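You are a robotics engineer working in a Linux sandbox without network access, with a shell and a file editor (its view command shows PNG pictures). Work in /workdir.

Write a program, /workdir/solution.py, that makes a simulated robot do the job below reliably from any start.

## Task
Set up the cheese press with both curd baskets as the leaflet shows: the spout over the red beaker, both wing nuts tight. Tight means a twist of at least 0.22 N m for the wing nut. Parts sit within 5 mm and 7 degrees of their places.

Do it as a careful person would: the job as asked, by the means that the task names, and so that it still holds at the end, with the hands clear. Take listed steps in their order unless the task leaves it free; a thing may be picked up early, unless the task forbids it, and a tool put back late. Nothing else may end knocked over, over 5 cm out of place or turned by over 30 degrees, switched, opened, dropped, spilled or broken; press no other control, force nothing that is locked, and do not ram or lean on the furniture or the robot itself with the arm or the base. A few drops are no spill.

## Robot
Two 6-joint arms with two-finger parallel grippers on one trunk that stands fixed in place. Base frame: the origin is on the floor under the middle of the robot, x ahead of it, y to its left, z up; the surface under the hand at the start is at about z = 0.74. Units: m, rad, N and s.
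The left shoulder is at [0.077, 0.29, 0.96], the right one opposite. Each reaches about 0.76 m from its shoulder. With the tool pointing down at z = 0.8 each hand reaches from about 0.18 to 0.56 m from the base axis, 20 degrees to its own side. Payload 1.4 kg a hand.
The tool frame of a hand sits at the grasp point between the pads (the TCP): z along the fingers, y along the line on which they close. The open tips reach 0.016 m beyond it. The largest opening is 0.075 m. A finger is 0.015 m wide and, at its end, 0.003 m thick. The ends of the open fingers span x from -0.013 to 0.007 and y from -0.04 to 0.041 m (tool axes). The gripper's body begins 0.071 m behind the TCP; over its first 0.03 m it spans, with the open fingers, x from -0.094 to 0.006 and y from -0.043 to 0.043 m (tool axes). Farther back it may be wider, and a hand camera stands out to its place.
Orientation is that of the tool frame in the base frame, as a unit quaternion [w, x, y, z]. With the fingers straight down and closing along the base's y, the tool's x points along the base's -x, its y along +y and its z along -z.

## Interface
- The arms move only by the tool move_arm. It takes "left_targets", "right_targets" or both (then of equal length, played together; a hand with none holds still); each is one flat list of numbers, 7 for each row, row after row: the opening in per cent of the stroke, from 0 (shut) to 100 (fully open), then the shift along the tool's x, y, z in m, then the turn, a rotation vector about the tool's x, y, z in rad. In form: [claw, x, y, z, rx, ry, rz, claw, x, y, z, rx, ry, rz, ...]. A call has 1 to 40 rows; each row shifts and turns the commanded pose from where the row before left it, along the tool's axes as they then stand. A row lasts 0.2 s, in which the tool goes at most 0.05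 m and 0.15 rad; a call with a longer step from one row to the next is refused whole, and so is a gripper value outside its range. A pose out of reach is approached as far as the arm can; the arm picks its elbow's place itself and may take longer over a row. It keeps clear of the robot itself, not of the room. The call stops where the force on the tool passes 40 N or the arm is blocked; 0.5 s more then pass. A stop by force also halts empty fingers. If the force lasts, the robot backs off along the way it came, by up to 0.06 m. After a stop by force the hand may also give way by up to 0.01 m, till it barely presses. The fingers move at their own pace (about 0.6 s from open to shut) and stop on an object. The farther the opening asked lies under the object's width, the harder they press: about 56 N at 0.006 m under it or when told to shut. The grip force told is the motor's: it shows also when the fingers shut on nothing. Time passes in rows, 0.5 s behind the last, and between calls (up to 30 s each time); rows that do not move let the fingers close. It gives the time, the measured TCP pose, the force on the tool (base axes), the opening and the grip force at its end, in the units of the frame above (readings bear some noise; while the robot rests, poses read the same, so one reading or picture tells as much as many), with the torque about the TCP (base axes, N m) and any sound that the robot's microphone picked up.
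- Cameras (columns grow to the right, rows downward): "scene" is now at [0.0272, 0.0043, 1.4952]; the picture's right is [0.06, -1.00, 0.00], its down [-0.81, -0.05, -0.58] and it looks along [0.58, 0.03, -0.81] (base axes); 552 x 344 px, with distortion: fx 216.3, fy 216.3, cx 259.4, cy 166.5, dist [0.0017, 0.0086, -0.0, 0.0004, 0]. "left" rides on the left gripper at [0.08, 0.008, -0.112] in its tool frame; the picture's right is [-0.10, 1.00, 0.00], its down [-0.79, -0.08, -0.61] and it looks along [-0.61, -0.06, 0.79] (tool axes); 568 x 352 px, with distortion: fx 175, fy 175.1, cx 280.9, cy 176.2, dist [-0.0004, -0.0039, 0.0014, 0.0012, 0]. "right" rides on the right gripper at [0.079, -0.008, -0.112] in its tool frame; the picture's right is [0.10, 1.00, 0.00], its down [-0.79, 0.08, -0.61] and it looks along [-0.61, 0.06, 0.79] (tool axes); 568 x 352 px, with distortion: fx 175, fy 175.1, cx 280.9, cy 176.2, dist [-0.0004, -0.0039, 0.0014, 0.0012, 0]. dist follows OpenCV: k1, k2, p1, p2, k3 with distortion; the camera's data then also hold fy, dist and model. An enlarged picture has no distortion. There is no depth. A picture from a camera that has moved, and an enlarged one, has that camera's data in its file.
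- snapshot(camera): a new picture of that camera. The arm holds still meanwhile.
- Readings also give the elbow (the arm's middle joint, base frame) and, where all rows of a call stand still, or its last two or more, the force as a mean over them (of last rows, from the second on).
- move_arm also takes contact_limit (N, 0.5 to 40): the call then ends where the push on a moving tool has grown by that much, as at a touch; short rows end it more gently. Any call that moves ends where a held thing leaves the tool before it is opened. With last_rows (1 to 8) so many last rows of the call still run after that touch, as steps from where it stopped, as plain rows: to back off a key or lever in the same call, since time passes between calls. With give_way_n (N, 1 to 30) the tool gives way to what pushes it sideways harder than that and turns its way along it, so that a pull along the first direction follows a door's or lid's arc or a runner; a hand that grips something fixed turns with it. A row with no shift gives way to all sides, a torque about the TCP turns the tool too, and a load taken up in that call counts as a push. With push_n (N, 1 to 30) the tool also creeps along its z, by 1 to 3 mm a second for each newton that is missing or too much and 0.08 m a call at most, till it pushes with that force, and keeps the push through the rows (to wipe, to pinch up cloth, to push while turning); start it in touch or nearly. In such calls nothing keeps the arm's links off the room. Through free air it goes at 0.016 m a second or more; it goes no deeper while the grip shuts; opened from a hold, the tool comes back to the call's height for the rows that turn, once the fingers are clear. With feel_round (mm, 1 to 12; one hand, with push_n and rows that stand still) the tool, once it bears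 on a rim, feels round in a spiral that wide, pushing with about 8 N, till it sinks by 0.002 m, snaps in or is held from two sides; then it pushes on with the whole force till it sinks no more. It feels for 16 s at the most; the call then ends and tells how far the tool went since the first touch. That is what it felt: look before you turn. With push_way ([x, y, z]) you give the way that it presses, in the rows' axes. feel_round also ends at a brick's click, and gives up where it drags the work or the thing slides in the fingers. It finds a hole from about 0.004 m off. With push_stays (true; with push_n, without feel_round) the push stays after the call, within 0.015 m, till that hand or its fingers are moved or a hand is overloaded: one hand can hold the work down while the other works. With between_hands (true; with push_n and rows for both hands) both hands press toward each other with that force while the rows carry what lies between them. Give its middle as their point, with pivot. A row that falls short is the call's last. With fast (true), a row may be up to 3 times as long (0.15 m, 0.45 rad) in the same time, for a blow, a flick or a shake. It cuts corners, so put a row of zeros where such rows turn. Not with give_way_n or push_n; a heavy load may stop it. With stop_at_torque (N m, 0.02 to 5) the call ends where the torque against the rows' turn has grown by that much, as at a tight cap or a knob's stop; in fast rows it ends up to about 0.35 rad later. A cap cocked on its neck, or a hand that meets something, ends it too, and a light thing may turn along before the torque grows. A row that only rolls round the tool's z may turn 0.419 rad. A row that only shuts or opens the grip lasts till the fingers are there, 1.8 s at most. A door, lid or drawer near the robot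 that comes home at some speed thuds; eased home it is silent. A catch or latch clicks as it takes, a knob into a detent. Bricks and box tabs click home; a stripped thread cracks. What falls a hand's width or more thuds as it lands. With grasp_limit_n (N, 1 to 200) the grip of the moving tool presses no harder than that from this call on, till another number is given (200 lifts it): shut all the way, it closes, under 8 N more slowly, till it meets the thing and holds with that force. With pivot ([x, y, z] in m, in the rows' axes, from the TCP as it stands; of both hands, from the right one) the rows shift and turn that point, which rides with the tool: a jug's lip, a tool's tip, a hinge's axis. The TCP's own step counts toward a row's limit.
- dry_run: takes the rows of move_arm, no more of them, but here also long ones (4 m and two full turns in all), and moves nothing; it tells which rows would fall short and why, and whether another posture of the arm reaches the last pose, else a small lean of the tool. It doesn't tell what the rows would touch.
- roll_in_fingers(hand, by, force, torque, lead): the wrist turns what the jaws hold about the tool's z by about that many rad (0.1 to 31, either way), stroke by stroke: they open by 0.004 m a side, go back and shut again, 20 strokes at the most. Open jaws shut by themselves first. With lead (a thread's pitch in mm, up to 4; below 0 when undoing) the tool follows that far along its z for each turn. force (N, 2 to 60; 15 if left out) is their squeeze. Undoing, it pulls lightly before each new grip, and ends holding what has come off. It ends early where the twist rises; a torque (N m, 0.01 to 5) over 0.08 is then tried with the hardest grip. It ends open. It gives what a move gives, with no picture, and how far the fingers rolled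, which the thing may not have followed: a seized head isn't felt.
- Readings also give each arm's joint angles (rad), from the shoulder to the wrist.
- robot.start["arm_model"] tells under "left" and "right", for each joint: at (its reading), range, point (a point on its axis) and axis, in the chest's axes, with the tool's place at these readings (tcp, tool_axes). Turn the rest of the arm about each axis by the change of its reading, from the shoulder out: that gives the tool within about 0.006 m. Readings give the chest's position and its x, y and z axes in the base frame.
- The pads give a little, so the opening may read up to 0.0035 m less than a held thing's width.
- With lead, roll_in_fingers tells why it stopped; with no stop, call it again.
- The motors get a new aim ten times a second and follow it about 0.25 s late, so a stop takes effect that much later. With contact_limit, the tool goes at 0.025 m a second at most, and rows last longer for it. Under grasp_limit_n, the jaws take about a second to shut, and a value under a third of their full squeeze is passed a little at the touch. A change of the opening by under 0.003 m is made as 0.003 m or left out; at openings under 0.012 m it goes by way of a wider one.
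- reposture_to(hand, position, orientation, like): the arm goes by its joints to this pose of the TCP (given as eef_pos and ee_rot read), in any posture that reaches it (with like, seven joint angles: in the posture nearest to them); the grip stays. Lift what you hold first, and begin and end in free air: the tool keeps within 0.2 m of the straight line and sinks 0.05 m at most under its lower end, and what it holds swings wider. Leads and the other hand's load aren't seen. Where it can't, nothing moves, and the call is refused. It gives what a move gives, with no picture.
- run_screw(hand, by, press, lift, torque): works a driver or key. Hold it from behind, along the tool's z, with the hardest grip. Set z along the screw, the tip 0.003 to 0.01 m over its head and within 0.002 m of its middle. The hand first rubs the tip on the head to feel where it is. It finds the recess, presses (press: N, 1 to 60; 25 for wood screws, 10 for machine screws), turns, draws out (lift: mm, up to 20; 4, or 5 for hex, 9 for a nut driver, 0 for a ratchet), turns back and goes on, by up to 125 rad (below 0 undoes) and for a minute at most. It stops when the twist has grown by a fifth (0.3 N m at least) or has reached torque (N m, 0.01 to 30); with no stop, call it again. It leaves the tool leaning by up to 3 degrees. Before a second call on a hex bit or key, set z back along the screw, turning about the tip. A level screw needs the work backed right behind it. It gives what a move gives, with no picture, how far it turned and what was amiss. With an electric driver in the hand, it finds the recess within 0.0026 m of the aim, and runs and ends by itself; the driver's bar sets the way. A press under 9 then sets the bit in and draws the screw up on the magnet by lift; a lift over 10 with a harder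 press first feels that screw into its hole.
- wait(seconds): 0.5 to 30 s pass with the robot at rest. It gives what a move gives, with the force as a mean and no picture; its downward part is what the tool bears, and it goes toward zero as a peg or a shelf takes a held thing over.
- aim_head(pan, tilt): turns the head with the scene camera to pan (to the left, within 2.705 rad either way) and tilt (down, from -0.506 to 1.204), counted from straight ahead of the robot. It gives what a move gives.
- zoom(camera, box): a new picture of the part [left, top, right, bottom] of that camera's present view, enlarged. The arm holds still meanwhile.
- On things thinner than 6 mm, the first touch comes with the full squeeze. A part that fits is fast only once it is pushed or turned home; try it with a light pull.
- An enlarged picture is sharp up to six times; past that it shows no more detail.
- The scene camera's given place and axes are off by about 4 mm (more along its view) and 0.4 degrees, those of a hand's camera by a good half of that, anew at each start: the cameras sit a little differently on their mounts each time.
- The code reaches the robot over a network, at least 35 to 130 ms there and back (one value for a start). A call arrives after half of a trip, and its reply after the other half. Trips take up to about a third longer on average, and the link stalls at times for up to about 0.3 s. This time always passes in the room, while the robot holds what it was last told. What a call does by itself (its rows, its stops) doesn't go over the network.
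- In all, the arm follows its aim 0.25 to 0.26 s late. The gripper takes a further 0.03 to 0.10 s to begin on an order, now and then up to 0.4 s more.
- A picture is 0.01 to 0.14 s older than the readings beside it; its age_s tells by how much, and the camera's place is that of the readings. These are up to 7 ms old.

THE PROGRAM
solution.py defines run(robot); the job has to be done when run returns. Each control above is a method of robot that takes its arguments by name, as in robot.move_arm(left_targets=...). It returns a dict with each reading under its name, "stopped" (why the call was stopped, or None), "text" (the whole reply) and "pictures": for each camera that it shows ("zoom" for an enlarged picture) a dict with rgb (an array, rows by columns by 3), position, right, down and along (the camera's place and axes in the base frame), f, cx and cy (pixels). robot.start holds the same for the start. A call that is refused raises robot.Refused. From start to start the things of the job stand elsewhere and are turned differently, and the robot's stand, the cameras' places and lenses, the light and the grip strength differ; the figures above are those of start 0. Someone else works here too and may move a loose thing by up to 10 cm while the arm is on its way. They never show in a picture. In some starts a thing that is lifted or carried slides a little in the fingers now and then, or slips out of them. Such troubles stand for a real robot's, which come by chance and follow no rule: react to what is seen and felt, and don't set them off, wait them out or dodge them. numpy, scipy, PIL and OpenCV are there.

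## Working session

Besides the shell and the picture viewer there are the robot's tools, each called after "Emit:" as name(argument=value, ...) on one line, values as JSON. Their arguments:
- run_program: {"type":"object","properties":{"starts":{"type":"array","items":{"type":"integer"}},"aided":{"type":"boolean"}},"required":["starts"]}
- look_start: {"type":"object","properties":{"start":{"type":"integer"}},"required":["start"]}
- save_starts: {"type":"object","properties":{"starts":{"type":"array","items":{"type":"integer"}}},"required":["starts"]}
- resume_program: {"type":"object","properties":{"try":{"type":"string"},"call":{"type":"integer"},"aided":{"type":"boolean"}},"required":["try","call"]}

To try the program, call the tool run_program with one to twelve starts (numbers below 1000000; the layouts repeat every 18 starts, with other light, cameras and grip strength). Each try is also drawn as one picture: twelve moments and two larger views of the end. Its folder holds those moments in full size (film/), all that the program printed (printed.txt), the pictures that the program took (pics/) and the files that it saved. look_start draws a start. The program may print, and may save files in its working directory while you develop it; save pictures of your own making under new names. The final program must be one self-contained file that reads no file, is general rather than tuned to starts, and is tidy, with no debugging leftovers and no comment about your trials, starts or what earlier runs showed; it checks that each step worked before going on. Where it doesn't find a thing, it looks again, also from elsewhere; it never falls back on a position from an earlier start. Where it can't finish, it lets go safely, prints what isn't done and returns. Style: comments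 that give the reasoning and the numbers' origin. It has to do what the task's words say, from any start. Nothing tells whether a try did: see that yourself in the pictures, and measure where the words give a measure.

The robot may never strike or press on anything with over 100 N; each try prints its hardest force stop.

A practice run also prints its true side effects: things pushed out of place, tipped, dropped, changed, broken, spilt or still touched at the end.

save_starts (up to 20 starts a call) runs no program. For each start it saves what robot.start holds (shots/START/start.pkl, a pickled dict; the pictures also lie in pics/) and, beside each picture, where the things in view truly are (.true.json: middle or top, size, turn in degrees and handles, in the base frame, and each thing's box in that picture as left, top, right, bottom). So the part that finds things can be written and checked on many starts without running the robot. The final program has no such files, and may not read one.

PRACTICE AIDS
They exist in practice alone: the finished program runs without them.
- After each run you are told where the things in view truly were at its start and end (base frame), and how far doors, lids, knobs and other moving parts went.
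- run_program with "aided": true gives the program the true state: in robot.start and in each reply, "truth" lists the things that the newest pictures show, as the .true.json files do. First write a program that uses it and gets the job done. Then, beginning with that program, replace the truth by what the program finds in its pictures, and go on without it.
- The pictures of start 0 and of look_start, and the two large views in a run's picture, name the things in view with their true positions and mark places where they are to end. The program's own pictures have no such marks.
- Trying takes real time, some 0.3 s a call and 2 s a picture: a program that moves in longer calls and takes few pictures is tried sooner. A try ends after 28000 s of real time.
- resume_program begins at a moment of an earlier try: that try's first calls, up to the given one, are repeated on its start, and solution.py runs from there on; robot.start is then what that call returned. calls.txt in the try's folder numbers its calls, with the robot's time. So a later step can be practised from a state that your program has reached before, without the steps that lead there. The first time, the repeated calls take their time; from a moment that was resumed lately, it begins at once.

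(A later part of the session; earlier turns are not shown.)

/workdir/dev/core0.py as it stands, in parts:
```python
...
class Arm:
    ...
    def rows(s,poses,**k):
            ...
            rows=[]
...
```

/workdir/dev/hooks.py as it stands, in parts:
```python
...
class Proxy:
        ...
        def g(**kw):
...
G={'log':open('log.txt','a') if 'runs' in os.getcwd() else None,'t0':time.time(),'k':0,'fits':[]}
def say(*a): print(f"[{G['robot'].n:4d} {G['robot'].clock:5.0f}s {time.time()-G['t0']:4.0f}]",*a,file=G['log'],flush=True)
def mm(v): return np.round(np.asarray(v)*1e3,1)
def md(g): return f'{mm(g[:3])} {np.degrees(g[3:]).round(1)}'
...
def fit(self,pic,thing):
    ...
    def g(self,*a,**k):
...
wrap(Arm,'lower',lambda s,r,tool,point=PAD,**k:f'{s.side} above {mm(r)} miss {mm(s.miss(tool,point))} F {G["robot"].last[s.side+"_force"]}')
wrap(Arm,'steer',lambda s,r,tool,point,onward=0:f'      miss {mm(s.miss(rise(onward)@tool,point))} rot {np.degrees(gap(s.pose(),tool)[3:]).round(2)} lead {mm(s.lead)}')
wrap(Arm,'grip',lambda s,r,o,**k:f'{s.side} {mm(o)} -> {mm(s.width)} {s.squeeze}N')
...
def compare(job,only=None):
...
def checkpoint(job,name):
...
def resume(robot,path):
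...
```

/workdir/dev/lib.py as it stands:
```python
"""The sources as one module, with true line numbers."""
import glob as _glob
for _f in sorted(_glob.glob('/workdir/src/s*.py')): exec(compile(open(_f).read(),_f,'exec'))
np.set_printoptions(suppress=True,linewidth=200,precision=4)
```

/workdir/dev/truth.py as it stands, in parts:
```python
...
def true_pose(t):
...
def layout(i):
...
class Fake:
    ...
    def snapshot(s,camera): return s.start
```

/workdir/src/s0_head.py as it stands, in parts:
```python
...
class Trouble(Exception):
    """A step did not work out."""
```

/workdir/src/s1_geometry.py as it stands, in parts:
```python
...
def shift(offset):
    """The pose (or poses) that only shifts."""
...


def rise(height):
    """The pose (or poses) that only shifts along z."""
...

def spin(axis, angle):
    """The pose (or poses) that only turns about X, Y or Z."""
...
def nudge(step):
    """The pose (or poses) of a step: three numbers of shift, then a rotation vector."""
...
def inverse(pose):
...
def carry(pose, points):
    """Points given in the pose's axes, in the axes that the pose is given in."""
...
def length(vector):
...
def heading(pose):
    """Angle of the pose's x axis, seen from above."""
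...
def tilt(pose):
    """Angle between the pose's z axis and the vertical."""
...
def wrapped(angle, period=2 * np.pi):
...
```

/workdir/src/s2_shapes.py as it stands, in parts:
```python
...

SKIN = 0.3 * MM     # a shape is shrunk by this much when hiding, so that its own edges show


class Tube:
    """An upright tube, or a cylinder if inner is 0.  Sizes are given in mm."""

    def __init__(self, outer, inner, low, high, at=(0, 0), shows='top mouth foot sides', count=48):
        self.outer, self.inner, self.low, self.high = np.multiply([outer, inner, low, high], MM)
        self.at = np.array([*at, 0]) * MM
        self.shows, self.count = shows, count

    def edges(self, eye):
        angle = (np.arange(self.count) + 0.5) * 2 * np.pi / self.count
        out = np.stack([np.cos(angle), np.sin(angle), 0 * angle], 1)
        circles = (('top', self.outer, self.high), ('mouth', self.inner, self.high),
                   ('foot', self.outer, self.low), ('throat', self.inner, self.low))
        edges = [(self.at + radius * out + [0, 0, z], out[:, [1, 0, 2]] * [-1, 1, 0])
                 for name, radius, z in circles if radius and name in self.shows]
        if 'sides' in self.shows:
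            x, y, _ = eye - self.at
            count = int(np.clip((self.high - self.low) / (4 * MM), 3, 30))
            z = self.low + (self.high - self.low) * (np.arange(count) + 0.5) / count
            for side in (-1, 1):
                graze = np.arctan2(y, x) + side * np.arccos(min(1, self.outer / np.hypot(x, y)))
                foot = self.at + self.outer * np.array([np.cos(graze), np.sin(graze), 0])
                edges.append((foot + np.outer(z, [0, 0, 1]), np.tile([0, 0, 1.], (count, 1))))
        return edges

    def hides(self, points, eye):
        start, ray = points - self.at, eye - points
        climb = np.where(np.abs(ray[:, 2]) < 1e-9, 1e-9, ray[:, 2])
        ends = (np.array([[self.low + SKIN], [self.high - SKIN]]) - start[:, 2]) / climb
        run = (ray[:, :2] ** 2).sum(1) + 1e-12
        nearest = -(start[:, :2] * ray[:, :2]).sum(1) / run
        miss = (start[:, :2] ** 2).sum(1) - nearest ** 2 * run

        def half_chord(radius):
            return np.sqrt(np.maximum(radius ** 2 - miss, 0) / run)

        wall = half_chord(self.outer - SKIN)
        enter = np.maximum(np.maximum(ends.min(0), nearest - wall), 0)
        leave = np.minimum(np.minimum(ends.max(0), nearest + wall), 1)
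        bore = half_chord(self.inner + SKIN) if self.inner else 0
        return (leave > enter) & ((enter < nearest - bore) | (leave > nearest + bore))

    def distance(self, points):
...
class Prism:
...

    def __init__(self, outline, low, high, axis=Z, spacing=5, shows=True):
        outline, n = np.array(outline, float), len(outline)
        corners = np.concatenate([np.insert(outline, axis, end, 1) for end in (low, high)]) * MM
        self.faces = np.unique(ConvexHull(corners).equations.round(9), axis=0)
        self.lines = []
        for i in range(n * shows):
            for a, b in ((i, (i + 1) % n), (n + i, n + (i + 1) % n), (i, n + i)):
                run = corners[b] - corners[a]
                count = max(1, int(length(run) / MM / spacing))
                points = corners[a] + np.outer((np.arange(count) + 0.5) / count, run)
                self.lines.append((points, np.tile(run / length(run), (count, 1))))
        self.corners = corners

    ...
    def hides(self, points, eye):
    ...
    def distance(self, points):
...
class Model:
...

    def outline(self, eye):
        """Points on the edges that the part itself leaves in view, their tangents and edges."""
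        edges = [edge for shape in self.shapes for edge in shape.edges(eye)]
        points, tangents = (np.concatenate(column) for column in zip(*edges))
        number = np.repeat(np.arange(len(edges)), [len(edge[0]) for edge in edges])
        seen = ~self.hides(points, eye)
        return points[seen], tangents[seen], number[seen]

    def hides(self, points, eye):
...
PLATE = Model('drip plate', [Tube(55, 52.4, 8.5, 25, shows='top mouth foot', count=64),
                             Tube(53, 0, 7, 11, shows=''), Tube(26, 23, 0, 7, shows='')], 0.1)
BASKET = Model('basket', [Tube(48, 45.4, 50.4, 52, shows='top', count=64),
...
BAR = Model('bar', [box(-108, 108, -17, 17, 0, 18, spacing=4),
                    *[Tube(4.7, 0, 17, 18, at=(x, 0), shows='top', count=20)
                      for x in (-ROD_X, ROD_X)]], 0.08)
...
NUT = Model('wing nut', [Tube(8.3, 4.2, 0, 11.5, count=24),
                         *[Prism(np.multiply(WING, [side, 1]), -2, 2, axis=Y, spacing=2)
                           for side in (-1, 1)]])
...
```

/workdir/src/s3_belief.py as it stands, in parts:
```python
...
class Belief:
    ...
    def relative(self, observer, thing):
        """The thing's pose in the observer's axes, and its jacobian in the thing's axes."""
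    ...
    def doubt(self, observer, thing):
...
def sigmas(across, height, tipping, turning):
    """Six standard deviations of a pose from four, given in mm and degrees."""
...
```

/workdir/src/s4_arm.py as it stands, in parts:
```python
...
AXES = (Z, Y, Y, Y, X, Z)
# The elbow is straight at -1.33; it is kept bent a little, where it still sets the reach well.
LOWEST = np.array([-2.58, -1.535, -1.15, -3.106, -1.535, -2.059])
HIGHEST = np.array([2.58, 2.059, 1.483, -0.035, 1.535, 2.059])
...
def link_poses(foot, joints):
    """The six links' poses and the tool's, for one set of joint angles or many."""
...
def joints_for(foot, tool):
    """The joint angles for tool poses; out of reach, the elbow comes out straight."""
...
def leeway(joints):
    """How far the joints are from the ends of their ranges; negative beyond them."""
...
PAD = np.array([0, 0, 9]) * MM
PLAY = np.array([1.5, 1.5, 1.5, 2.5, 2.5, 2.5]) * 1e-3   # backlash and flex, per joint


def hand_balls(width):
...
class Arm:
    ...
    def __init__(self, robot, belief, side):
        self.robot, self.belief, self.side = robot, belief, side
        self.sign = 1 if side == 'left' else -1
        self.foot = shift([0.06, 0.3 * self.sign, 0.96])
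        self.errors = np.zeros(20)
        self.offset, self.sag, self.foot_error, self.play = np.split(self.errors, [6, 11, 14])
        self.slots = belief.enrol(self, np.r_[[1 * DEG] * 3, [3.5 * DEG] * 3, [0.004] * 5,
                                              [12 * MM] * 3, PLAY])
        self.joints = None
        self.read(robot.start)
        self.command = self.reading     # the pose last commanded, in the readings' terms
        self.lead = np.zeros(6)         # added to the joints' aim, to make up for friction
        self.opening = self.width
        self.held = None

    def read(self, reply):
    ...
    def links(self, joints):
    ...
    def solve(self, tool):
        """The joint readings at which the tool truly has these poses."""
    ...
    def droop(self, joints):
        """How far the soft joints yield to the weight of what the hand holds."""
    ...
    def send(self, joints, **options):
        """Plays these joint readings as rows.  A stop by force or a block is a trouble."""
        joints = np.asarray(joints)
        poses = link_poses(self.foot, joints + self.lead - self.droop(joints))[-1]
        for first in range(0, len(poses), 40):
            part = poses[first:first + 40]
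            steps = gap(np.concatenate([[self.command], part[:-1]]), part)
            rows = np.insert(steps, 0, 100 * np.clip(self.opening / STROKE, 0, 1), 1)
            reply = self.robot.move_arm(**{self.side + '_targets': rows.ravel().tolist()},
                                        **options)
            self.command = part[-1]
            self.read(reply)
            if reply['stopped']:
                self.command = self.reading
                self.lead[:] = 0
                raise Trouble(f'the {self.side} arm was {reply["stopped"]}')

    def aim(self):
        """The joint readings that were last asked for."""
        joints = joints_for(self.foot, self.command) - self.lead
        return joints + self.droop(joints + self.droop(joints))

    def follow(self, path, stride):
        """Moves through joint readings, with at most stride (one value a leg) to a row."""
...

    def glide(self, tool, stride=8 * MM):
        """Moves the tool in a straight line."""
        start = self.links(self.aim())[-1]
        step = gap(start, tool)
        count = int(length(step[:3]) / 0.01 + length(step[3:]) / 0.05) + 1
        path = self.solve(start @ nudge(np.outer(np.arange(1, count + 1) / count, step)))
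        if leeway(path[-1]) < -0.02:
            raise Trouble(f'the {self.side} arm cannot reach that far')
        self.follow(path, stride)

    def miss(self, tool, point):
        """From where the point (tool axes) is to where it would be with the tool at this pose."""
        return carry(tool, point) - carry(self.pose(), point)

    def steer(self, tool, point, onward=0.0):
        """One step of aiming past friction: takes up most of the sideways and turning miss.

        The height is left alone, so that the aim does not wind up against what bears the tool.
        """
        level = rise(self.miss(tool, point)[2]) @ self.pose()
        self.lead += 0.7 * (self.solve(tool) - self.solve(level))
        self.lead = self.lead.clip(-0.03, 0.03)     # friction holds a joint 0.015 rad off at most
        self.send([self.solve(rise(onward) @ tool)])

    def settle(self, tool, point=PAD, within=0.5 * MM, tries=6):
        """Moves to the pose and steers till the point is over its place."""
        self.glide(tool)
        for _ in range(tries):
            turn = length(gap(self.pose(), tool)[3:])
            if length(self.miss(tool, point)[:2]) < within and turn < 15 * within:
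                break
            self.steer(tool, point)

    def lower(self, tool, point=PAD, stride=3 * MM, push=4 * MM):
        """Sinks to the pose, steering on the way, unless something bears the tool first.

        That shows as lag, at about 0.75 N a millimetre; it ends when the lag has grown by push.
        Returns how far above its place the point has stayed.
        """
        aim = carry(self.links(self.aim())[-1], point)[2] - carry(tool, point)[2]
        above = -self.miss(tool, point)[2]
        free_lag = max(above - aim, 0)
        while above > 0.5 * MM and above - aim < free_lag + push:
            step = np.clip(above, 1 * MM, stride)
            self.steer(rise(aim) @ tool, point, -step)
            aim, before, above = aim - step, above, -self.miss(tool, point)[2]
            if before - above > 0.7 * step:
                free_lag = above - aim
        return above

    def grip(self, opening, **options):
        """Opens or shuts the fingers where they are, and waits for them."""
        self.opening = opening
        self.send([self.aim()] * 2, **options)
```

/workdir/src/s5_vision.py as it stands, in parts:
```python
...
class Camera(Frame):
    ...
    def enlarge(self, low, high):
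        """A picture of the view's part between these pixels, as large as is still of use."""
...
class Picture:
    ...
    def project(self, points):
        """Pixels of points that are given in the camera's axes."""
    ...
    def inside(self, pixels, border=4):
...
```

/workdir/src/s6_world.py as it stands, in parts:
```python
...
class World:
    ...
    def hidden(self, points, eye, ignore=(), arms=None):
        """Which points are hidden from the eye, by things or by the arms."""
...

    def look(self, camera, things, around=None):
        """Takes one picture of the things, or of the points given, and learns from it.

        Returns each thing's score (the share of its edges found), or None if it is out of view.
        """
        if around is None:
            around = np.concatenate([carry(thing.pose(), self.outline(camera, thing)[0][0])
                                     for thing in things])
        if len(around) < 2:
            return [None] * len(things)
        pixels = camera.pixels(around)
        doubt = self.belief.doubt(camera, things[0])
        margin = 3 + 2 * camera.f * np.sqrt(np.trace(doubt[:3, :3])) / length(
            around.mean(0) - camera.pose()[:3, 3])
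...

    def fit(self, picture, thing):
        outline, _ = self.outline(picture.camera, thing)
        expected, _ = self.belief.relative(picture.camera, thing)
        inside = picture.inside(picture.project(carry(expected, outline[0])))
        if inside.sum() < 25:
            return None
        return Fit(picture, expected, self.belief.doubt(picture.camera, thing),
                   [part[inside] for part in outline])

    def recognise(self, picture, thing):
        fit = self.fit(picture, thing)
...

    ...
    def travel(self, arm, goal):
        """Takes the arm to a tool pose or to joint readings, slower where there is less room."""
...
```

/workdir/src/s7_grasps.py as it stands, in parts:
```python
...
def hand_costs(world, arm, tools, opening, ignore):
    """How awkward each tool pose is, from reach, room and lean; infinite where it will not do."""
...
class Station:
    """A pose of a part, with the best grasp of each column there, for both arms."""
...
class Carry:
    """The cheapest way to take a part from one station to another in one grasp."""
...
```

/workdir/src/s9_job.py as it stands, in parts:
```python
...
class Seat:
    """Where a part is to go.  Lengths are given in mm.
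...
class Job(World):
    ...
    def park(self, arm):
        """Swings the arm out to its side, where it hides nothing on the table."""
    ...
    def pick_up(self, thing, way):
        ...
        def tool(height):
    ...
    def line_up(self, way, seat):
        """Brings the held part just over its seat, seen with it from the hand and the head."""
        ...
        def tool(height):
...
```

View /workdir/view/a1.png

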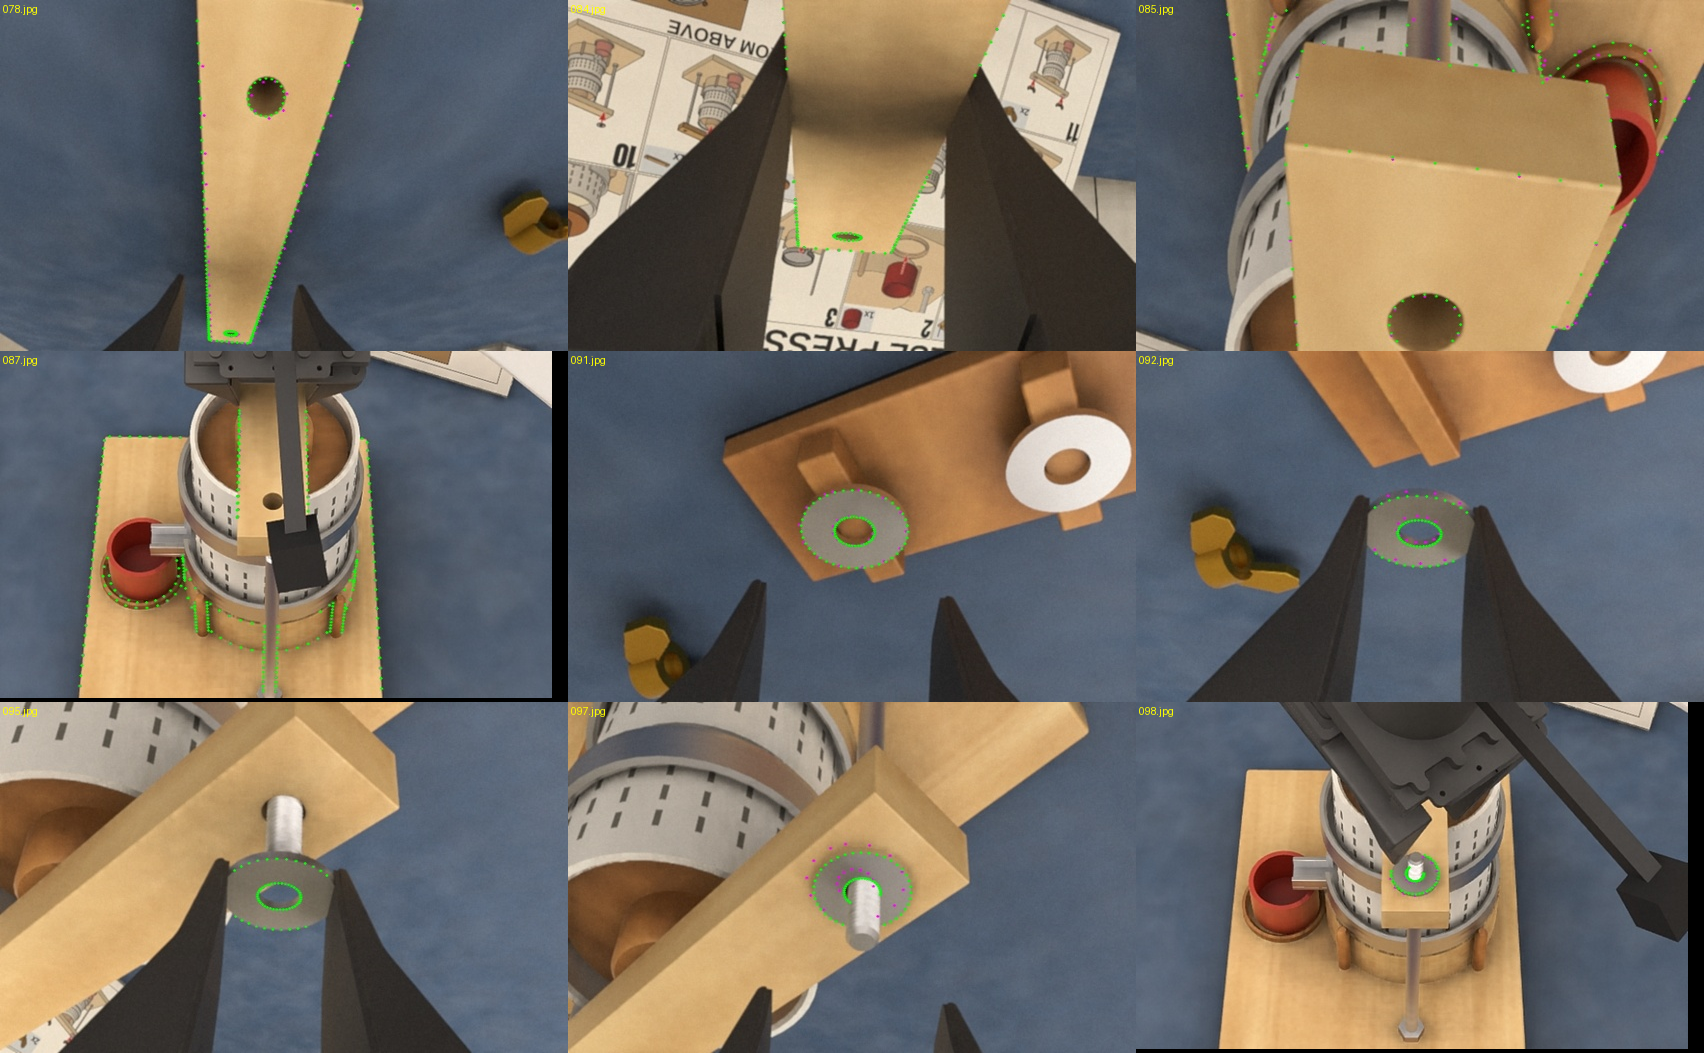

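```bash
cd /workdir; python3 - <<'E'
import re
p='src/s2_shapes.py';s=open(p).read()
s=s.replace("shows='top mouth foot sides', count=48):","shows='top mouth foot sides'):").replace("self.shows, self.count = shows, count","self.shows = shows")
s=s.replace('''    def edges(self, eye):
        angle = (np.arange(self.count) + 0.5) * 2 * np.pi / self.count
''','''    def edges(self, eye, spacing):
        angle = 2 * np.pi * shares(2 * np.pi * self.outer, spacing, 16)
''')
s=s.replace('''            count = int(np.clip((self.high - self.low) / (4 * MM), 3, 30))
            z = self.low + (self.high - self.low) * (np.arange(count) + 0.5) / count
''','''            z = self.low + (self.high - self.low) * shares(self.high - self.low, spacing, 2)
''').replace("np.tile([0, 0, 1.], (count, 1))","np.tile([0, 0, 1.], (len(z), 1))")
s=s.replace('''edges show

''','''edges show


def shares(span, spacing, least):
    """Evenly spread shares of a span, about the spacing apart."""
    count = max(least, int(span / spacing))
    return (np.arange(count) + 0.5) / count

''',1)
a=s.index("        self.lines = []");b=s.index("    def hides",a)
s=s[:a]+'''        self.lines = [(corners[a], corners[b] - corners[a]) for i in range(n * shows)
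                      for a, b in ((i, (i + 1) % n), (n + i, n + (i + 1) % n), (i, n + i))]
        self.corners = corners

    def edges(self, eye, spacing):
        edges = []
        for start, run in self.lines:
            points = start + np.outer(shares(length(run), spacing, 1), run)
            edges.append((points, np.tile(run / length(run), (len(points), 1))))
        return edges

'''+s[b:]
s=s.replace("axis=Z, spacing=5, shows=True","axis=Z, shows=True")
s=s.replace('''    def outline(self, eye):
        """Points on the edges that the part itself leaves in view, their tangents and edges."""
        edges = [edge for shape in self.shapes for edge in shape.edges(eye)]
        points, tangents = (np.concatenate(column) for column in zip(*edges))
        number = np.repeat(np.arange(len(edges)), [len(edge[0]) for edge in edges])
        seen = ~self.hides(points, eye)
        return points[seen], tangents[seen], number[seen]
''','''    def outline(self, eye, f):
        """Points on the edges that the part itself leaves in view, their tangents and edges.

        They lie about 6 pixels apart in a picture of focal length f.
        """
        spacing = max(6 * self.distance(eye[None])[0] / f, 0.7 * MM)
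        edges = [edge for shape in self.shapes for edge in shape.edges(eye, spacing)]
        points, tangents = (np.concatenate(column) for column in zip(*edges))
        number = np.repeat(np.arange(len(edges)), [len(edge[0]) for edge in edges])
        seen = ~self.hides(points, eye)
        return points[seen], tangents[seen], number[seen]
''')
s=re.sub(r", (count|spacing)=[\d.]+","",s)
s=s.replace("Tube(53, 0, 7, 11, shows=''), Tube(26, 23, 0, 7, shows='')], 0.1)","Tube(53, 0, 7, 11, shows=''), Tube(26, 23, 0, 7, shows='')], 0.12)")
open(p,'w').write(s)

p='src/s6_world.py';s=open(p).read()
a=s.index("    def outline");b=s.index("    def look")
s=s[:a]+'''    def outline(self, camera, thing, picture=None):
        """The thing's edge points in the camera's view or in a picture, and their share of all."""
        pose, eye = thing.pose(), camera.pose()[:3, 3]
        outline = thing.model.outline(carry(inverse(pose), eye), (picture or camera).f)
        points = carry(pose, outline[0])
        if picture:
            seen = picture.inside(picture.project(carry(inverse(camera.pose()), points)))
        else:
            pixels = camera.pixels(points)
            seen = np.all((pixels > 0) & (pixels < camera.size), 1)
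        seen[seen] = ~self.hidden(points[seen], eye, [thing])
        return [part[seen][::seen.sum() // 500 + 1] for part in outline], seen.mean()

'''+s[b:]
a=s.index("    def fit");b=s.index("    def recognise")
s=s[:a]+'''    def fit(self, picture, thing):
        outline, _ = self.outline(picture.camera, thing, picture)
        if len(outline[0]) < 18:
            return None
        return Fit(picture, self.belief.relative(picture.camera, thing)[0],
                   self.belief.doubt(picture.camera, thing), outline)

'''+s[b:]
open(p,'w').write(s)

p='src/s4_arm.py';s=open(p).read()
s=s.replace('''# The elbow is straight at -1.33; it is kept bent a little, where it still sets the reach well.
LOWEST = np.array([-2.58, -1.535, -1.15,''','''# The elbow is straight at -1.33.  Beyond -0.9 it gains under 1 cm of reach, but the tool jumps.
LOWEST = np.array([-2.58, -1.535, -0.9,''')
s=s.replace("# added to the joints' aim, to make up for friction","# a step added to the tool's aim, to make up for friction")
s=s.replace("poses = link_poses(self.foot, joints + self.lead - self.droop(joints))[-1]","poses = link_poses(self.foot, joints - self.droop(joints))[-1] @ nudge(self.lead)")
s=s.replace("joints = joints_for(self.foot, self.command) - self.lead","joints = joints_for(self.foot, self.command @ inverse(nudge(self.lead)))")
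s=s.replace('''    def glide(self, tool, stride=8 * MM):''','''    def sweep(self, tools, stride):
        """Moves the tool through these poses."""
        path = self.solve(tools)
        if np.any(path < LOWEST - [0, 0, 0.25, 0, 0, 0] - 0.02) or np.any(path > HIGHEST + 0.02):
            raise Trouble(f'the {self.side} arm cannot reach that far')
        self.follow(path, stride)

    def glide(self, tool, stride=8 * MM):''')
a=s.index("        path = self.solve(start @ nudge(np.outer");b=s.index("    def miss")
s=s[:a]+"        self.sweep(start @ nudge(np.outer(np.arange(1, count + 1) / count, step)), stride)\n\n"+s[b:]
a=s.index("    def steer");b=s.index("    def grip")
s=s[:a]+'''    def steer(self, tool, point, onward=0.0):
        """One step of aiming past friction: takes up most of the sideways and turning miss.

        The height is left alone, so that the aim does not wind up against what bears the tool.
        """
        level = rise(self.miss(tool, point)[2]) @ self.pose()
        self.lead += 0.7 * gap(level, tool)
        self.lead = self.lead.clip(-MOST_LEAD, MOST_LEAD)
        self.send([self.solve(rise(onward) @ tool)])

    def settle(self, tool, point=PAD, within=0.5 * MM, tries=6):
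        """Moves to the pose and steers till the point is over its place."""
        self.glide(tool)
        for _ in range(tries):
            turn = length(gap(self.pose(), tool)[3:])
            if length(self.miss(tool, point)[:2]) < within and turn < 15 * within:
                break
            self.steer(tool, point)

    def lower(self, tool, point=PAD, stride=3 * MM, push=4 * MM, guided=False):
        """Sinks to the pose unless something bears the tool first; returns the height left.

        The tool is steered on the way, unless the work itself guides it.  It is borne when it
        stalls although the aim has gone on by push (0.75 N a millimetre) beyond the 3 mm that
        friction lets it trail.
        """
        aim = carry(self.links(self.aim())[-1], point)[2] - carry(tool, point)[2]
        above = -self.miss(tool, point)[2]
        stalled = 0
        while above > 0.5 * MM and (stalled < push or above - aim < 3 * MM + push):
            step = np.clip(above, 1.5 * MM, stride)
            if guided:
                self.send([self.solve(rise(aim - step) @ tool)])
            else:
                self.steer(rise(aim) @ tool, point, -step)
            aim, before, above = aim - step, above, -self.miss(tool, point)[2]
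            stalled = stalled + step if before - above < 0.4 * step else 0
        return above

'''+s[b:]
s=s.replace("# backlash and flex, per joint\n","# backlash and flex, per joint\nMOST_LEAD = sigmas(5, 5, 1, 1)      # friction holds the tool this far off at most\n")
open(p,'w').write(s)
p='dev/hooks.py';s=open(p).read()
s=s.replace("lead {mm(s.lead)}","lead {mm(s.lead[:3])}")
s+='''
def truths(job,names=('wing nut',)):
    r=G['robot'].snapshot(camera='scene')
    for t in r.get('truth',[]):
        if t['name'] in names: say('  TRUTH',{k:v for k,v in t.items() if k not in('box','size','name')})
def shot(job,name,arm,point,r=.04):
    ims=[]
    for cam in (arm.camera,job.scene):
        px=cam.pixels(point+r*np.r_[np.eye(3),-np.eye(3)]);ims.append(cv2.resize(cam.enlarge(px.min(0),px.max(0)).rgb,(568,352)))
    cv2.imwrite(f'shot_{name}.jpg',np.vstack(ims)[...,::-1])
def state(arm,tag=''):
    r=G['robot'].reading;T=arm.pose();A=arm.links(arm.aim())[-1];g=gap(T,A);R=T[:3,:3]
    say(tag,'pad',mm(carry(T,PAD)),'lag',md(np.r_[R@g[:3],R@g[3:]]),'F',r[arm.side+'_force'],'M',r[arm.side+'_moment'],'w',mm(arm.width),'held',mm(arm.held.pose()[:3,3]) if arm.held else '')
'''
open(p,'w').write(s)
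E
cat > solution.py <<'E'
import sys;sys.path.insert(0,'/workdir/dev')
from hooks import *
def run(robot):
    job=resume(robot,'/workdir/runs/016_start1/part9.pkl');P=job.press
    for a in job.arms: a.lead=np.zeros(6)
    th=min(job.all(NUT),key=lambda t:tilt(t.pose()))
    seat=Seat(P,(88,0,223),0,None,0,0,(88,));seat.guides+=job.all(BAR)
    arm=job.arms[1];pinch=PINCHES[NUT][0];start=Station(job,th,th.pose(),[arm])
    yaws=np.arange(0,360,10)*DEG
    C=hand_costs(job,arm,seat.pose()@spin(Z,yaws)[:,None]@pinch.tools[0],pinch.opening,th)
    for c in range(C.shape[1]): say(c,np.degrees(np.arcsin(-pinch.tools[0,c,2,0])).round(),pinch.tools[0,c,2,2].round(1),start.costs[arm,pinch][c].round(1),''.join('#' if np.isfinite(x) else '.' for x in C[:,c]))
    job.park(arm);checkpoint(job,'a')
E
```

```text
(no output)
```

```bash
cd /workdir/dev; cat > t8.py <<'E'
from hooks import *
job=resume(Fake(1) if not Fake(1).start.update(clock=0) else 0,'/workdir/runs/016_start1/part9.pkl');P=job.press
th=min(job.all(NUT),key=lambda t:tilt(t.pose()));pinch=PINCHES[NUT][0];yaws=np.arange(0,360,10)*DEG
for x in (88,-88):
  for arm in job.arms:
    seat=Seat(P,(x,0,223),0);start=Station(job,th,th.pose(),[arm])
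    print(x,arm.side,length(seat.pose()[:2,3]-arm.foot[:2,3]))
    C=hand_costs(job,arm,seat.pose()@spin(Z,yaws)[:,None]@pinch.tools[0],pinch.opening,th)
    for c in range(C.shape[1]):
        if np.isfinite(C[:,c]).any() and pinch.tools[0,c,2,0]<.2: print(c,np.degrees(np.arctan2(-pinch.tools[0,c,2,0],-pinch.tools[0,c,2,2])).round(),start.costs[arm,pinch][c].round(1),''.join('#' if np.isfinite(x) else '.' for x in C[:,c]),sep='\t')
E
python3 t8.py
```

```text
88 left 0.41048007847700085
12	-10.0	inf	...............##...........##......
14	10.0	inf	.#######............................
15	20.0	inf	############......................##
16	30.0	inf	############.....................###
17	40.0	inf	############.....................###
18	50.0	inf	############.....................###
19	60.0	inf	############.....................###
20	70.0	inf	############.....................###
21	80.0	inf	############......................##
22	90.0	inf	###########........................#
88 right 0.4485415053569277
15	20.0	0.6	..........#######...................
16	30.0	inf	........############................
17	40.0	inf	.......##############...............
18	50.0	inf	.......##############...............
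19	60.0	inf	.......##############...............
20	70.0	inf	.......##############...............
21	80.0	inf	.......##############...............
22	90.0	inf	........############................
-88 left 0.5464042425910858
17	40.0	inf	..########..........................
18	50.0	inf	.##########.........................
19	60.0	inf	########...#........................
20	70.0	inf	########...##......................#
21	80.0	inf	#######.....#......................#
22	90.0	inf	######.............................#
-88 right 0.5915059059504788
18	50.0	inf	..........######....................
19	60.0	inf	...........######...................
20	70.0	inf	.......#...#######..................
21	80.0	inf	......#.....#######.................
22	90.0	inf	.............#######................
23	100.0	inf	..............#####.................
```

```bash
cd /workdir/dev; python3 - <<'E'
from truth import *
for i in range(18):
    L=[true_pose(t) for t in layout(i)];P=[T for m,T in L if m is PRESS][0]
    s=f'{i:2d} press {P[:2,3].round(2)} yaw {np.degrees(heading(P)):4.0f} '
    for x in(88,-88):
        p=carry(P,[x*MM,0,0])[:2];s+=' rod L%.2f R%.2f'%(length(p-[.06,.3]),length(p-[.06,-.3]))
    for m,T in L:
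        if m is NUT: s+=f' | nut {T[:2,3].round(2)} r=%.2f {"up" if tilt(T)<.5 else "%d"%np.degrees(np.arctan2(T[1,2],T[0,2]))}'%min(length(T[:2,3]-[.06,.3]),length(T[:2,3]-[.06,-.3]))
    print(s)
for lean in range(0,100,10):
    out=[]
    for z in (.75,.97,1.0):
        r=np.arange(.1,.8,.002);T=shift(np.stack([.06+r,.3+0*r,z+0*r],1))@spin(Y,-lean*DEG)@DOWN@shift([0,0,-.012])
        ok=leeway(joints_for(shift([.06,.3,.96]),T))>0.03
        out.append('%.3f-%.3f'%(r[ok].min(),r[ok].max()) if ok.any() else '-')
    print(lean,out)
E
```

```text
 0 press [0.39 0.15] yaw   92  rod L0.33 R0.63 rod L0.41 R0.49 | nut [ 0.52 -0.1 ] r=0.51 11 | nut [ 0.23 -0.16] r=0.22 -57
 1 press [0.45 0.04] yaw -175  rod L0.41 R0.45 rod L0.54 R0.59 | nut [ 0.5  -0.26] r=0.45 -180 | nut [ 0.31 -0.29] r=0.25 up
 2 press [0.37 0.11] yaw  178  rod L0.29 R0.47 rod L0.44 R0.57 | nut [0.18 0.04] r=0.29 56 | nut [ 0.6  -0.12] r=0.57 -165
 3 press [0.48 0.18] yaw   90  rod L0.42 R0.70 rod L0.47 R0.57 | nut [ 0.31 -0.19] r=0.27 -176 | nut [ 0.61 -0.16] r=0.57 -115
 4 press [0.5  0.15] yaw  -85  rod L0.51 R0.58 rod L0.44 R0.69 | nut [ 0.2  -0.03] r=0.31 0 | nut [ 0.27 -0.15] r=0.26 -149
 5 press [0.42 0.06] yaw   89  rod L0.39 R0.58 rod L0.49 R0.45 | nut [ 0.58 -0.22] r=0.53 119 | nut [ 0.63 -0.28] r=0.57 117
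 6 press [0.53 0.06] yaw  -96  rod L0.56 R0.53 rod L0.50 R0.65 | nut [ 0.55 -0.32] r=0.49 -73 | nut [0.28 0.05] r=0.33 171
 7 press [0.55 0.05] yaw  -90  rod L0.60 R0.56 rod L0.52 R0.66 | nut [ 0.54 -0.13] r=0.50 29 | nut [ 0.34 -0.34] r=0.29 -52
 8 press [0.47 0.21] yaw  -79  rod L0.46 R0.60 rod L0.39 R0.71 | nut [ 0.28 -0.11] r=0.29 -141 | nut [0.28 0.05] r=0.34 -99
 9 press [0.38 0.09] yaw  -10  rod L0.47 R0.56 rod L0.31 R0.47 | nut [ 0.24 -0.42] r=0.21 80 | nut [ 0.54 -0.24] r=0.48 55
10 press [0.35 0.07] yaw  -88  rod L0.43 R0.41 rod L0.32 R0.55 | nut [0.17 0.12] r=0.21 -25 | nut [ 0.43 -0.3 ] r=0.37 72
11 press [0.45 0.15] yaw  -90  rod L0.46 R0.53 rod L0.39 R0.66 | nut [ 0.33 -0.21] r=0.28 140 | nut [0.58 0.12] r=0.55 -52
12 press [0.47 0.13] yaw   -9  rod L0.53 R0.65 rod L0.36 R0.55 | nut [ 0.49 -0.41] r=0.44 139 | nut [ 0.28 -0.34] r=0.22 -46
13 press [0.54 0.1 ] yaw    0  rod L0.60 R0.69 rod L0.44 R0.56 | nut [ 0.67 -0.32] r=0.61 13 | nut [ 0.34 -0.28] r=0.28 158
14 press [0.4 0.2] yaw  -90  rod L0.39 R0.53 rod L0.34 R0.68 | nut [ 0.21 -0.19] r=0.19 -169 | nut [0.23 0.14] r=0.23 -97
15 press [0.49 0.16] yaw  -88  rod L0.49 R0.57 rod L0.43 R0.69 | nut [ 0.46 -0.05] r=0.47 17 | nut [0.28 0.08] r=0.31 -115
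16 press [0.49 0.06] yaw    4  rod L0.57 R0.63 rod L0.43 R0.49 | nut [ 0.6  -0.24] r=0.54 6 | nut [ 0.25 -0.31] r=0.19 -63
17 press [0.4  0.16] yaw  -91  rod L0.40 R0.50 rod L0.34 R0.65 | nut [ 0.19 -0.23] r=0.14 58 | nut [ 0.33 -0.21] r=0.28 -77
0 ['0.100-0.476', '0.100-0.372', '0.136-0.312']
10 ['0.102-0.520', '0.100-0.446', '0.100-0.416']
20 ['0.148-0.564', '0.100-0.492', '0.100-0.472']
30 ['0.196-0.608', '0.100-0.542', '0.100-0.524']
40 ['0.242-0.650', '0.100-0.594', '0.100-0.576']
50 ['0.278-0.686', '0.110-0.642', '0.110-0.628']
60 ['0.334-0.716', '0.152-0.686', '0.134-0.674']
70 ['0.434-0.736', '0.202-0.724', '0.182-0.714']
80 ['0.526-0.748', '0.238-0.752', '0.226-0.746']
90 ['0.602-0.746', '0.348-0.772', '0.312-0.766']
```

```bash
cd /workdir; cat > solution.py <<'E'
import sys;sys.path.insert(0,'/workdir/dev')
from hooks import *
def run(robot):
    job=resume(robot,'/workdir/runs/016_start1/part9.pkl');P=job.press
    for a in job.arms: a.lead=np.zeros(6)
    th=min(job.all(NUT),key=lambda t:tilt(t.pose()))
    seat=Seat(P,(88,0,223),0,None,0,0,(88,));seat.guides+=job.all(BAR)
    arm=job.arms[1];pinch=PINCHES[NUT][0]
    start=Station(job,th,th.pose(),[arm]);way=Carry(start,start);way.pinch=pinch
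    way.tool=pinch.tools[start.rows[arm,pinch][15],15]
    way.turn=spin(Z,165*DEG)@pinch.tools[0,15]@inverse(way.tool)
    job.pick_up(th,way);compare(job,th)
    tool=job.line_up(way,seat);pt=th.local[:3,3]
    tip=carry(P.pose(),[.088,0,.223]);say('tip',mm(tip))
    state(arm,'hover');shot(job,'0',arm,tip)
    say(arm.lower(tool(-12*MM),pt,stride=1.5*MM));state(arm,'down');shot(job,'1',arm,tip);truths(job)
    checkpoint(job,'down')
    for k in range(8):
        A=arm.links(arm.aim())[-1];C=shift(tip)
        try: arm.sweep(C@spin(Z,-np.arange(1,4)*4*DEG)@inverse(C)@A,3*MM)
        except Trouble as e: say(e);break
        state(arm,'turn')
    shot(job,'2',arm,tip);truths(job);checkpoint(job,'turned')
    arm.glide(arm.pose());arm.grip(pinch.opening);th.put(P,th.pose(),sigmas(1,1,3,3));arm.held=None
    arm.glide(rise(.02)@arm.pose());shot(job,'3',arm,tip);job.look(arm.camera,[th]);truths(job);say(mm(th.local[:3,3]));checkpoint(job,'open')
E
```

```text
(no output)
```

Emit:
resume_program(try="016_start1", call=434, aided=true)

```text
start 1: the program ran to its end; ended at 548 s after 69 calls; force stops 0; side effects: none; picture: runs/017_start1/film.png
truly, at the start (base frame, m): press base middle [0.451, 0.06, 0.851], turned -175.0 degrees; whey beaker middle [0.286, 0.012, 0.756], turned -163.0 degrees; spouted tray middle [0.298, -0.145, 0.749], turned -156.0 degrees; drip plate middle [0.519, -0.15, 0.752], turned -104.0 degrees; curd basket middle [0.287, 0.241, 0.766], turned 110.0 degrees; wooden follower middle [0.28, 0.418, 0.756], turned -92.0 degrees; curd basket middle [0.487, 0.249, 0.766], turned 9.0 degrees; wooden follower middle [0.559, 0.427, 0.756], turned -32.0 degrees; press bar middle [0.548, -0.377, 0.749], turned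 -176.0 degrees; steel washer middle [0.36, -0.291, 0.757], turned -93.0 degrees; steel washer middle [0.407, -0.293, 0.757], turned -93.0 degrees; wing nut middle [0.492, -0.257, 0.748], turned -90.0 degrees; wing nut middle [0.312, -0.288, 0.759], turned -93.0 degrees; parts board middle [0.335, -0.289, 0.748], turned -93.0 degrees
truly, at the end (base frame, m): press base middle [0.451, 0.06, 0.851], turned -175.0 degrees; whey beaker middle [0.446, 0.118, 0.779], turned 36.0 degrees; spouted tray middle [0.452, 0.046, 0.807], turned -175.0 degrees; drip plate middle [0.455, 0.037, 0.867], turned -128.0 degrees; curd basket middle [0.453, 0.035, 0.828], turned -119.0 degrees; wooden follower middle [0.454, 0.035, 0.846], turned 155.0 degrees; curd basket middle [0.454, 0.035, 0.892], turned -11.0 degrees; wooden follower middle [0.453, 0.035, 0.91], turned -86.0 degrees; press bar middle [0.454, 0.036, 0.935], turned -175.0 degrees; steel washer middle [0.36, -0.291, 0.757], turned -93.0 degrees; steel washer middle [0.366, 0.028, 0.945], turned -111.0 degrees; wing nut middle [0.492, -0.257, 0.748], turned -90.0 degrees; wing nut middle [0.365, 0.028, 0.964], turned -107.0 degrees; parts board middle [0.335, -0.289, 0.748], turned -93.0 degrees
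```

```bash
cd /workdir; R=runs/017_start1; grep -v steer $R/log.txt | cut -c16-220; rm -f view/*; python3 tools/mont.py view/a1.png 4 0.8 $R/shot_*.jpg
```

```text
38] travel right to [ 0.306 -0.286  0.812] q [ 0.1   0.01  0.99 -1.34 -0.11 -0.14]
39] settle right miss [ 1.3 -0.5  2.4] 0.25
40]   fit 1 right wing nut n=285 sc=0.69 d=[-0.1 -2.  -0.2] [0.1 0.3 0.1] chi=0.9 sig=[2.3 2.5 0.7]
41] settle right miss [ 0.4  0.8 -0.4] 0.43
41]   fit 2 right wing nut n=285 sc=0.68 d=[0.4 0.2 0.1] [-0. -0. -0.] chi=1.1 sig=[0.3 0.6 0.4]
42] settle right miss [0.3 0.8 1.2] 0.16
44] lower right above -0.3 miss [-1.1  0.2  0.3] F [-0.2, -0.8, 0.8]
45] grip right 0.0 -> 42.9 26.7N
47]   fit 3 right wing nut n=269 sc=0.71 d=[0.8 0.3 0.2] [0.5 0.1 1.5] chi=0.8 sig=[1.5 1.5 1.6]
48]   truth wing nut est-true [ 1.1 -1.4 -0.3] true [0.31, -0.289, 0.796] tilt 0 est 1.3 yaw -93.0
52] travel right to [0.364 0.021 1.012] q [ 0.82  0.59 -0.66 -0.24  0.12  0.53]
55] settle right miss [0.  0.6 3.7] 0.42
55]   fit 4 right wing nut n=263 sc=0.72 d=[-0.   0.   0.2] [0.3 0.2 0.2] chi=1.0 sig=[0.2 0.4 0.3]
56]   fit 4 right press n=122 sc=0.79 d=[-0.9  0.7  0.2] [0.  0.1 0. ] chi=1.5 sig=[1.6 1.6 1. ]
56]   fit 4 right bar n=311 sc=0.90 d=[ 0.2  0.6 -0.9] [0.1 0.  0.1] chi=1.4 sig=[0.7 0.6 0.9]
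56]   fit 5 scene wing nut not in view
56]   fit 5 scene press n=468 sc=0.73 d=[ 0. -0. -0.] [-0.  0. -0.] chi=0.5 sig=[0.1 0.  0.2]
56]   fit 5 scene bar n=83 sc=0.83 d=[ 0. -0.  0.] [-0. -0.  0.] chi=0.2 sig=[0.3 0.2 0.5]
57] settle right miss [ 0.8 -0.2  6. ] 0.78
58]   fit 6 right wing nut n=266 sc=0.70 d=[-0.  -0.1  0.2] [0.2 0.  0.1] chi=0.8 sig=[0.2 0.3 0.3]
58]   fit 6 right press n=77 sc=0.76 d=[0.1 0.8 0.2] [ 0.1 -0.  -0. ] chi=1.2 sig=[0.7 0.8 0.6]
58]   fit 6 right bar n=311 sc=0.88 d=[-0.2  0.4 -0.1] [ 0.1 -0.   0.1] chi=1.7 sig=[0.2 0.4 0.5]
59]   fit 7 scene wing nut not in view
59]   fit 7 scene press n=458 sc=0.71 d=[ 0. -0. -0.] [-0.  0. -0.] chi=0.4 sig=[0.1 0.  0.2]
59]   fit 7 scene bar n=67 sc=0.85 d=[ 0. -0.  0.] [-0. -0.  0.] chi=0.2 sig=[0.2 0.2 0.4]
62] settle right miss [0.1 0.3 4.8] 0.28
62] tip [366.8  27.4 961.8]
62] hover pad [367.1  26.1 978.8] lag [0.1 0.4 4.8] [-0.2  0.1  0.1] F [3.1, 2.2, 0.8] M [-0.08, 0.01, 0.01] w 42.9 held [366.7  27.2 961.1]
81] lower right above 1.4 miss [ 0.  -0.2 -1.4] F [-3.0, -3.7, 2.0]
81] 0.00139579669036205
81] down pad [367.1  26.6 969. ] lag [ 0.1 -0.2 -7.9] [-0.2  0.1  0.3] F [-3.0, -3.7, 2.0] M [0.05, -0.01, 0.01] w 42.9 held [366.8  27.7 951.2]
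83]   TRUTH {'centre': [0.492, -0.257, 0.748], 'yaw': -90.0, 'tilt': 90, 'foot_top_z': [0.74, 0.757]}
83]   TRUTH {'centre': [0.365, 0.028, 0.964], 'yaw': -11.0, 'tilt': 0, 'foot_top_z': [0.952, 0.975]}
83] CHECKPOINT down call 485
86] turn pad [367.6  26.2 968.6] lag [-0.7  0.4 -7.5] [-0.3  0.1 -0.1] F [-7.2, -7.1, -1.6] M [-0.02, 0.01, 0.09] w 42.9 held [367.5  27.3 950.9]
90] turn pad [366.6  27.2 969. ] lag [-0.1 -0.5 -8. ] [-0.3  0.1 -0.2] F [0.7, 1.1, 4.3] M [0.0, 0.01, 0.08] w 42.9 held [366.7  28.4 951.2]
93] turn pad [366.9  27.  968.8] lag [-0.5 -0.1 -7.8] [-0.4  0.1 -0.5] F [-1.9, -2.9, 1.2] M [-0.05, -0.12, 0.08] w 42.9 held [367.2  28.2 951. ]
97] turn pad [366.4  27.5 968.4] lag [-0.3 -0.4 -7.4] [-0.8  0.2 -0.6] F [-4.8, -7.5, -2.1] M [0.02, 0.01, 0.14] w 42.9 held [367.   28.7 950.7]
00] turn pad [366.6  27.3 968.4] lag [-0.5 -0.  -7.4] [-1.   0.4 -0.4] F [-4.7, -6.5, 0.2] M [-0.1, -0.08, 0.16] w 42.9 held [367.4  28.5 950.7]
03] turn pad [367.2  26.8 968.3] lag [-1.2  0.7 -7.4] [-0.9  0.4 -0.2] F [-1.2, -2.9, 0.4] M [-0.22, -0.05, 0.09] w 42.9 held [368.2  27.8 950.6]
06] turn pad [366.   27.8 968.2] lag [ 0.  -0.  -7.3] [-1.1  0.6 -0.3] F [-5.8, -9.4, -2.1] M [0.01, 0.0, 0.15] w 42.9 held [367.1  28.7 950.5]
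09] turn pad [366.   27.8 968.2] lag [ 0.   0.2 -7.4] [-1.3  0.5 -0.1] F [-2.0, -2.7, 1.0] M [0.06, 0.02, 0.08] w 42.9 held [367.2  28.5 950.5]
11]   TRUTH {'centre': [0.492, -0.257, 0.748], 'yaw': -90.0, 'tilt': 90, 'foot_top_z': [0.74, 0.757]}
11]   TRUTH {'centre': [0.365, 0.028, 0.964], 'yaw': -106.0, 'tilt': 0, 'foot_top_z': [0.952, 0.975]}
11] CHECKPOINT turned call 496
14] grip right 58.0 -> 58.1 0.0N
16]   fit 8 right wing nut n=315 sc=0.67 d=[ 0.7 -1.4  0.5] [-2.   1.3 -1. ] chi=1.5 sig=[1.4 1.4 1.3]
17]   TRUTH {'centre': [0.492, -0.257, 0.748], 'yaw': -90.0, 'tilt': 90, 'foot_top_z': [0.74, 0.757]}
17]   TRUTH {'centre': [0.365, 0.028, 0.964], 'yaw': -107.0, 'tilt': 0, 'foot_top_z': [0.952, 0.975]}
17] [ 86.3   0.1 211.9]
17] CHECKPOINT open call 503
```

```bash
cd /workdir
cat > solution.py <<'E'
import sys;sys.path.insert(0,'/workdir/dev')
from hooks import *
def run(robot):
    job=resume(robot,'/workdir/runs/017_start1/open.pkl');P=job.press
    th=max(job.all(NUT),key=lambda t:t.pose()[2,3]);arm=job.arms[1]
    c=carry(P.pose(),[.088,0,.212]);bearing=np.arctan2(*(c-arm.foot[:3,3])[1::-1])
    R=spin(Z,bearing)@spin(Y,-35*DEG)@DOWN;pt=np.array([5,0,16])*MM
    def tool(a,z): return shift(c+[.016*np.cos(a),.016*np.sin(a),z])@R@shift(-pt)
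    a=heading(th.pose())+np.pi/2;arm.opening=0;arm.lead[:]=0
    job.travel(arm,tool(a,.035));arm.settle(tool(a,.03),pt,within=1*MM);say(arm.lower(tool(a,.013),pt));shot(job,'0',arm,c)
    for k in range(56):
        z=.013-min(.006,k/8*.0015)
        arm.sweep(np.array([tool(a-i*15*DEG,z) for i in(1,2,3)]),5*MM);a-=45*DEG
        p=carry(arm.pose(),pt)-c;m=arm.miss(tool(a,z),pt);r=robot_=job.robot.reading
        say(k,'r',mm(length(p[:2])),'z',mm(p[2]),'behind',np.degrees(wrapped(np.arctan2(p[1],p[0])-a)).round(),'lag',mm(length(m[:2])),'F',r['right_force'],'M',r['right_moment'])
        if k%8==7 or length(m[:2])>.009:
            t=job.robot.snapshot(camera='scene')['truth'];say([(x['centre'],x['yaw'],x['tilt']) for x in t if x['name']=='press base' or x['name']=='wing nut' and x['centre'][2]>.9])
        if length(m[:2])>.012: break
    shot(job,'1',arm,c);checkpoint(job,'circled')
    arm.glide(arm.pose());arm.glide(rise(.03)@arm.pose());arm.grip(.058);shot(job,'2',arm,c);truths(job);checkpoint(job,'up')
E
```

```text
(no output)
```

Emit:
resume_program(try="017_start1", call=503, aided=true)

```text
start 1: the program ran to its end; ended at 568 s after 24 calls; force stops 0; side effects: none; picture: runs/018_start1/film.png
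truly, at the start (base frame, m): press base middle [0.451, 0.06, 0.851], turned -175.0 degrees; whey beaker middle [0.286, 0.012, 0.756], turned -163.0 degrees; spouted tray middle [0.298, -0.145, 0.749], turned -156.0 degrees; drip plate middle [0.519, -0.15, 0.752], turned -104.0 degrees; curd basket middle [0.287, 0.241, 0.766], turned 110.0 degrees; wooden follower middle [0.28, 0.418, 0.756], turned -92.0 degrees; curd basket middle [0.487, 0.249, 0.766], turned 9.0 degrees; wooden follower middle [0.559, 0.427, 0.756], turned -32.0 degrees; press bar middle [0.548, -0.377, 0.749], turned -176.0 degrees; steel washer middle [0.36, -0.291, 0.757], turned -93.0 degrees; steel washer middle [0.407, -0.293, 0.757], turned -93.0 degrees; wing nut middle [0.492, -0.257, 0.748], turned -90.0 degrees; wing nut middle [0.312, -0.288, 0.759], turned -93.0 degrees; parts board middle [0.335, -0.289, 0.748], turned -93.0 degrees
truly, at the end (base frame, m): press base middle [0.451, 0.06, 0.851], turned -175.0 degrees; whey beaker middle [0.446, 0.118, 0.779], turned 36.0 degrees; spouted tray middle [0.452, 0.046, 0.807], turned -175.0 degrees; drip plate middle [0.455, 0.037, 0.867], turned -128.0 degrees; curd basket middle [0.453, 0.035, 0.828], turned -119.0 degrees; curd basket middle [0.454, 0.035, 0.892], turned -11.0 degrees; wooden follower middle [0.453, 0.035, 0.91], turned -86.0 degrees; press bar middle [0.454, 0.036, 0.935], turned -175.0 degrees; steel washer middle [0.36, -0.291, 0.757], turned -93.0 degrees; steel washer middle [0.366, 0.028, 0.945], turned -111.0 degrees; wing nut middle [0.492, -0.257, 0.748], turned -90.0 degrees; wing nut middle [0.365, 0.028, 0.964], turned -119.0 degrees; parts board middle [0.335, -0.289, 0.748], turned -93.0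 degrees
```

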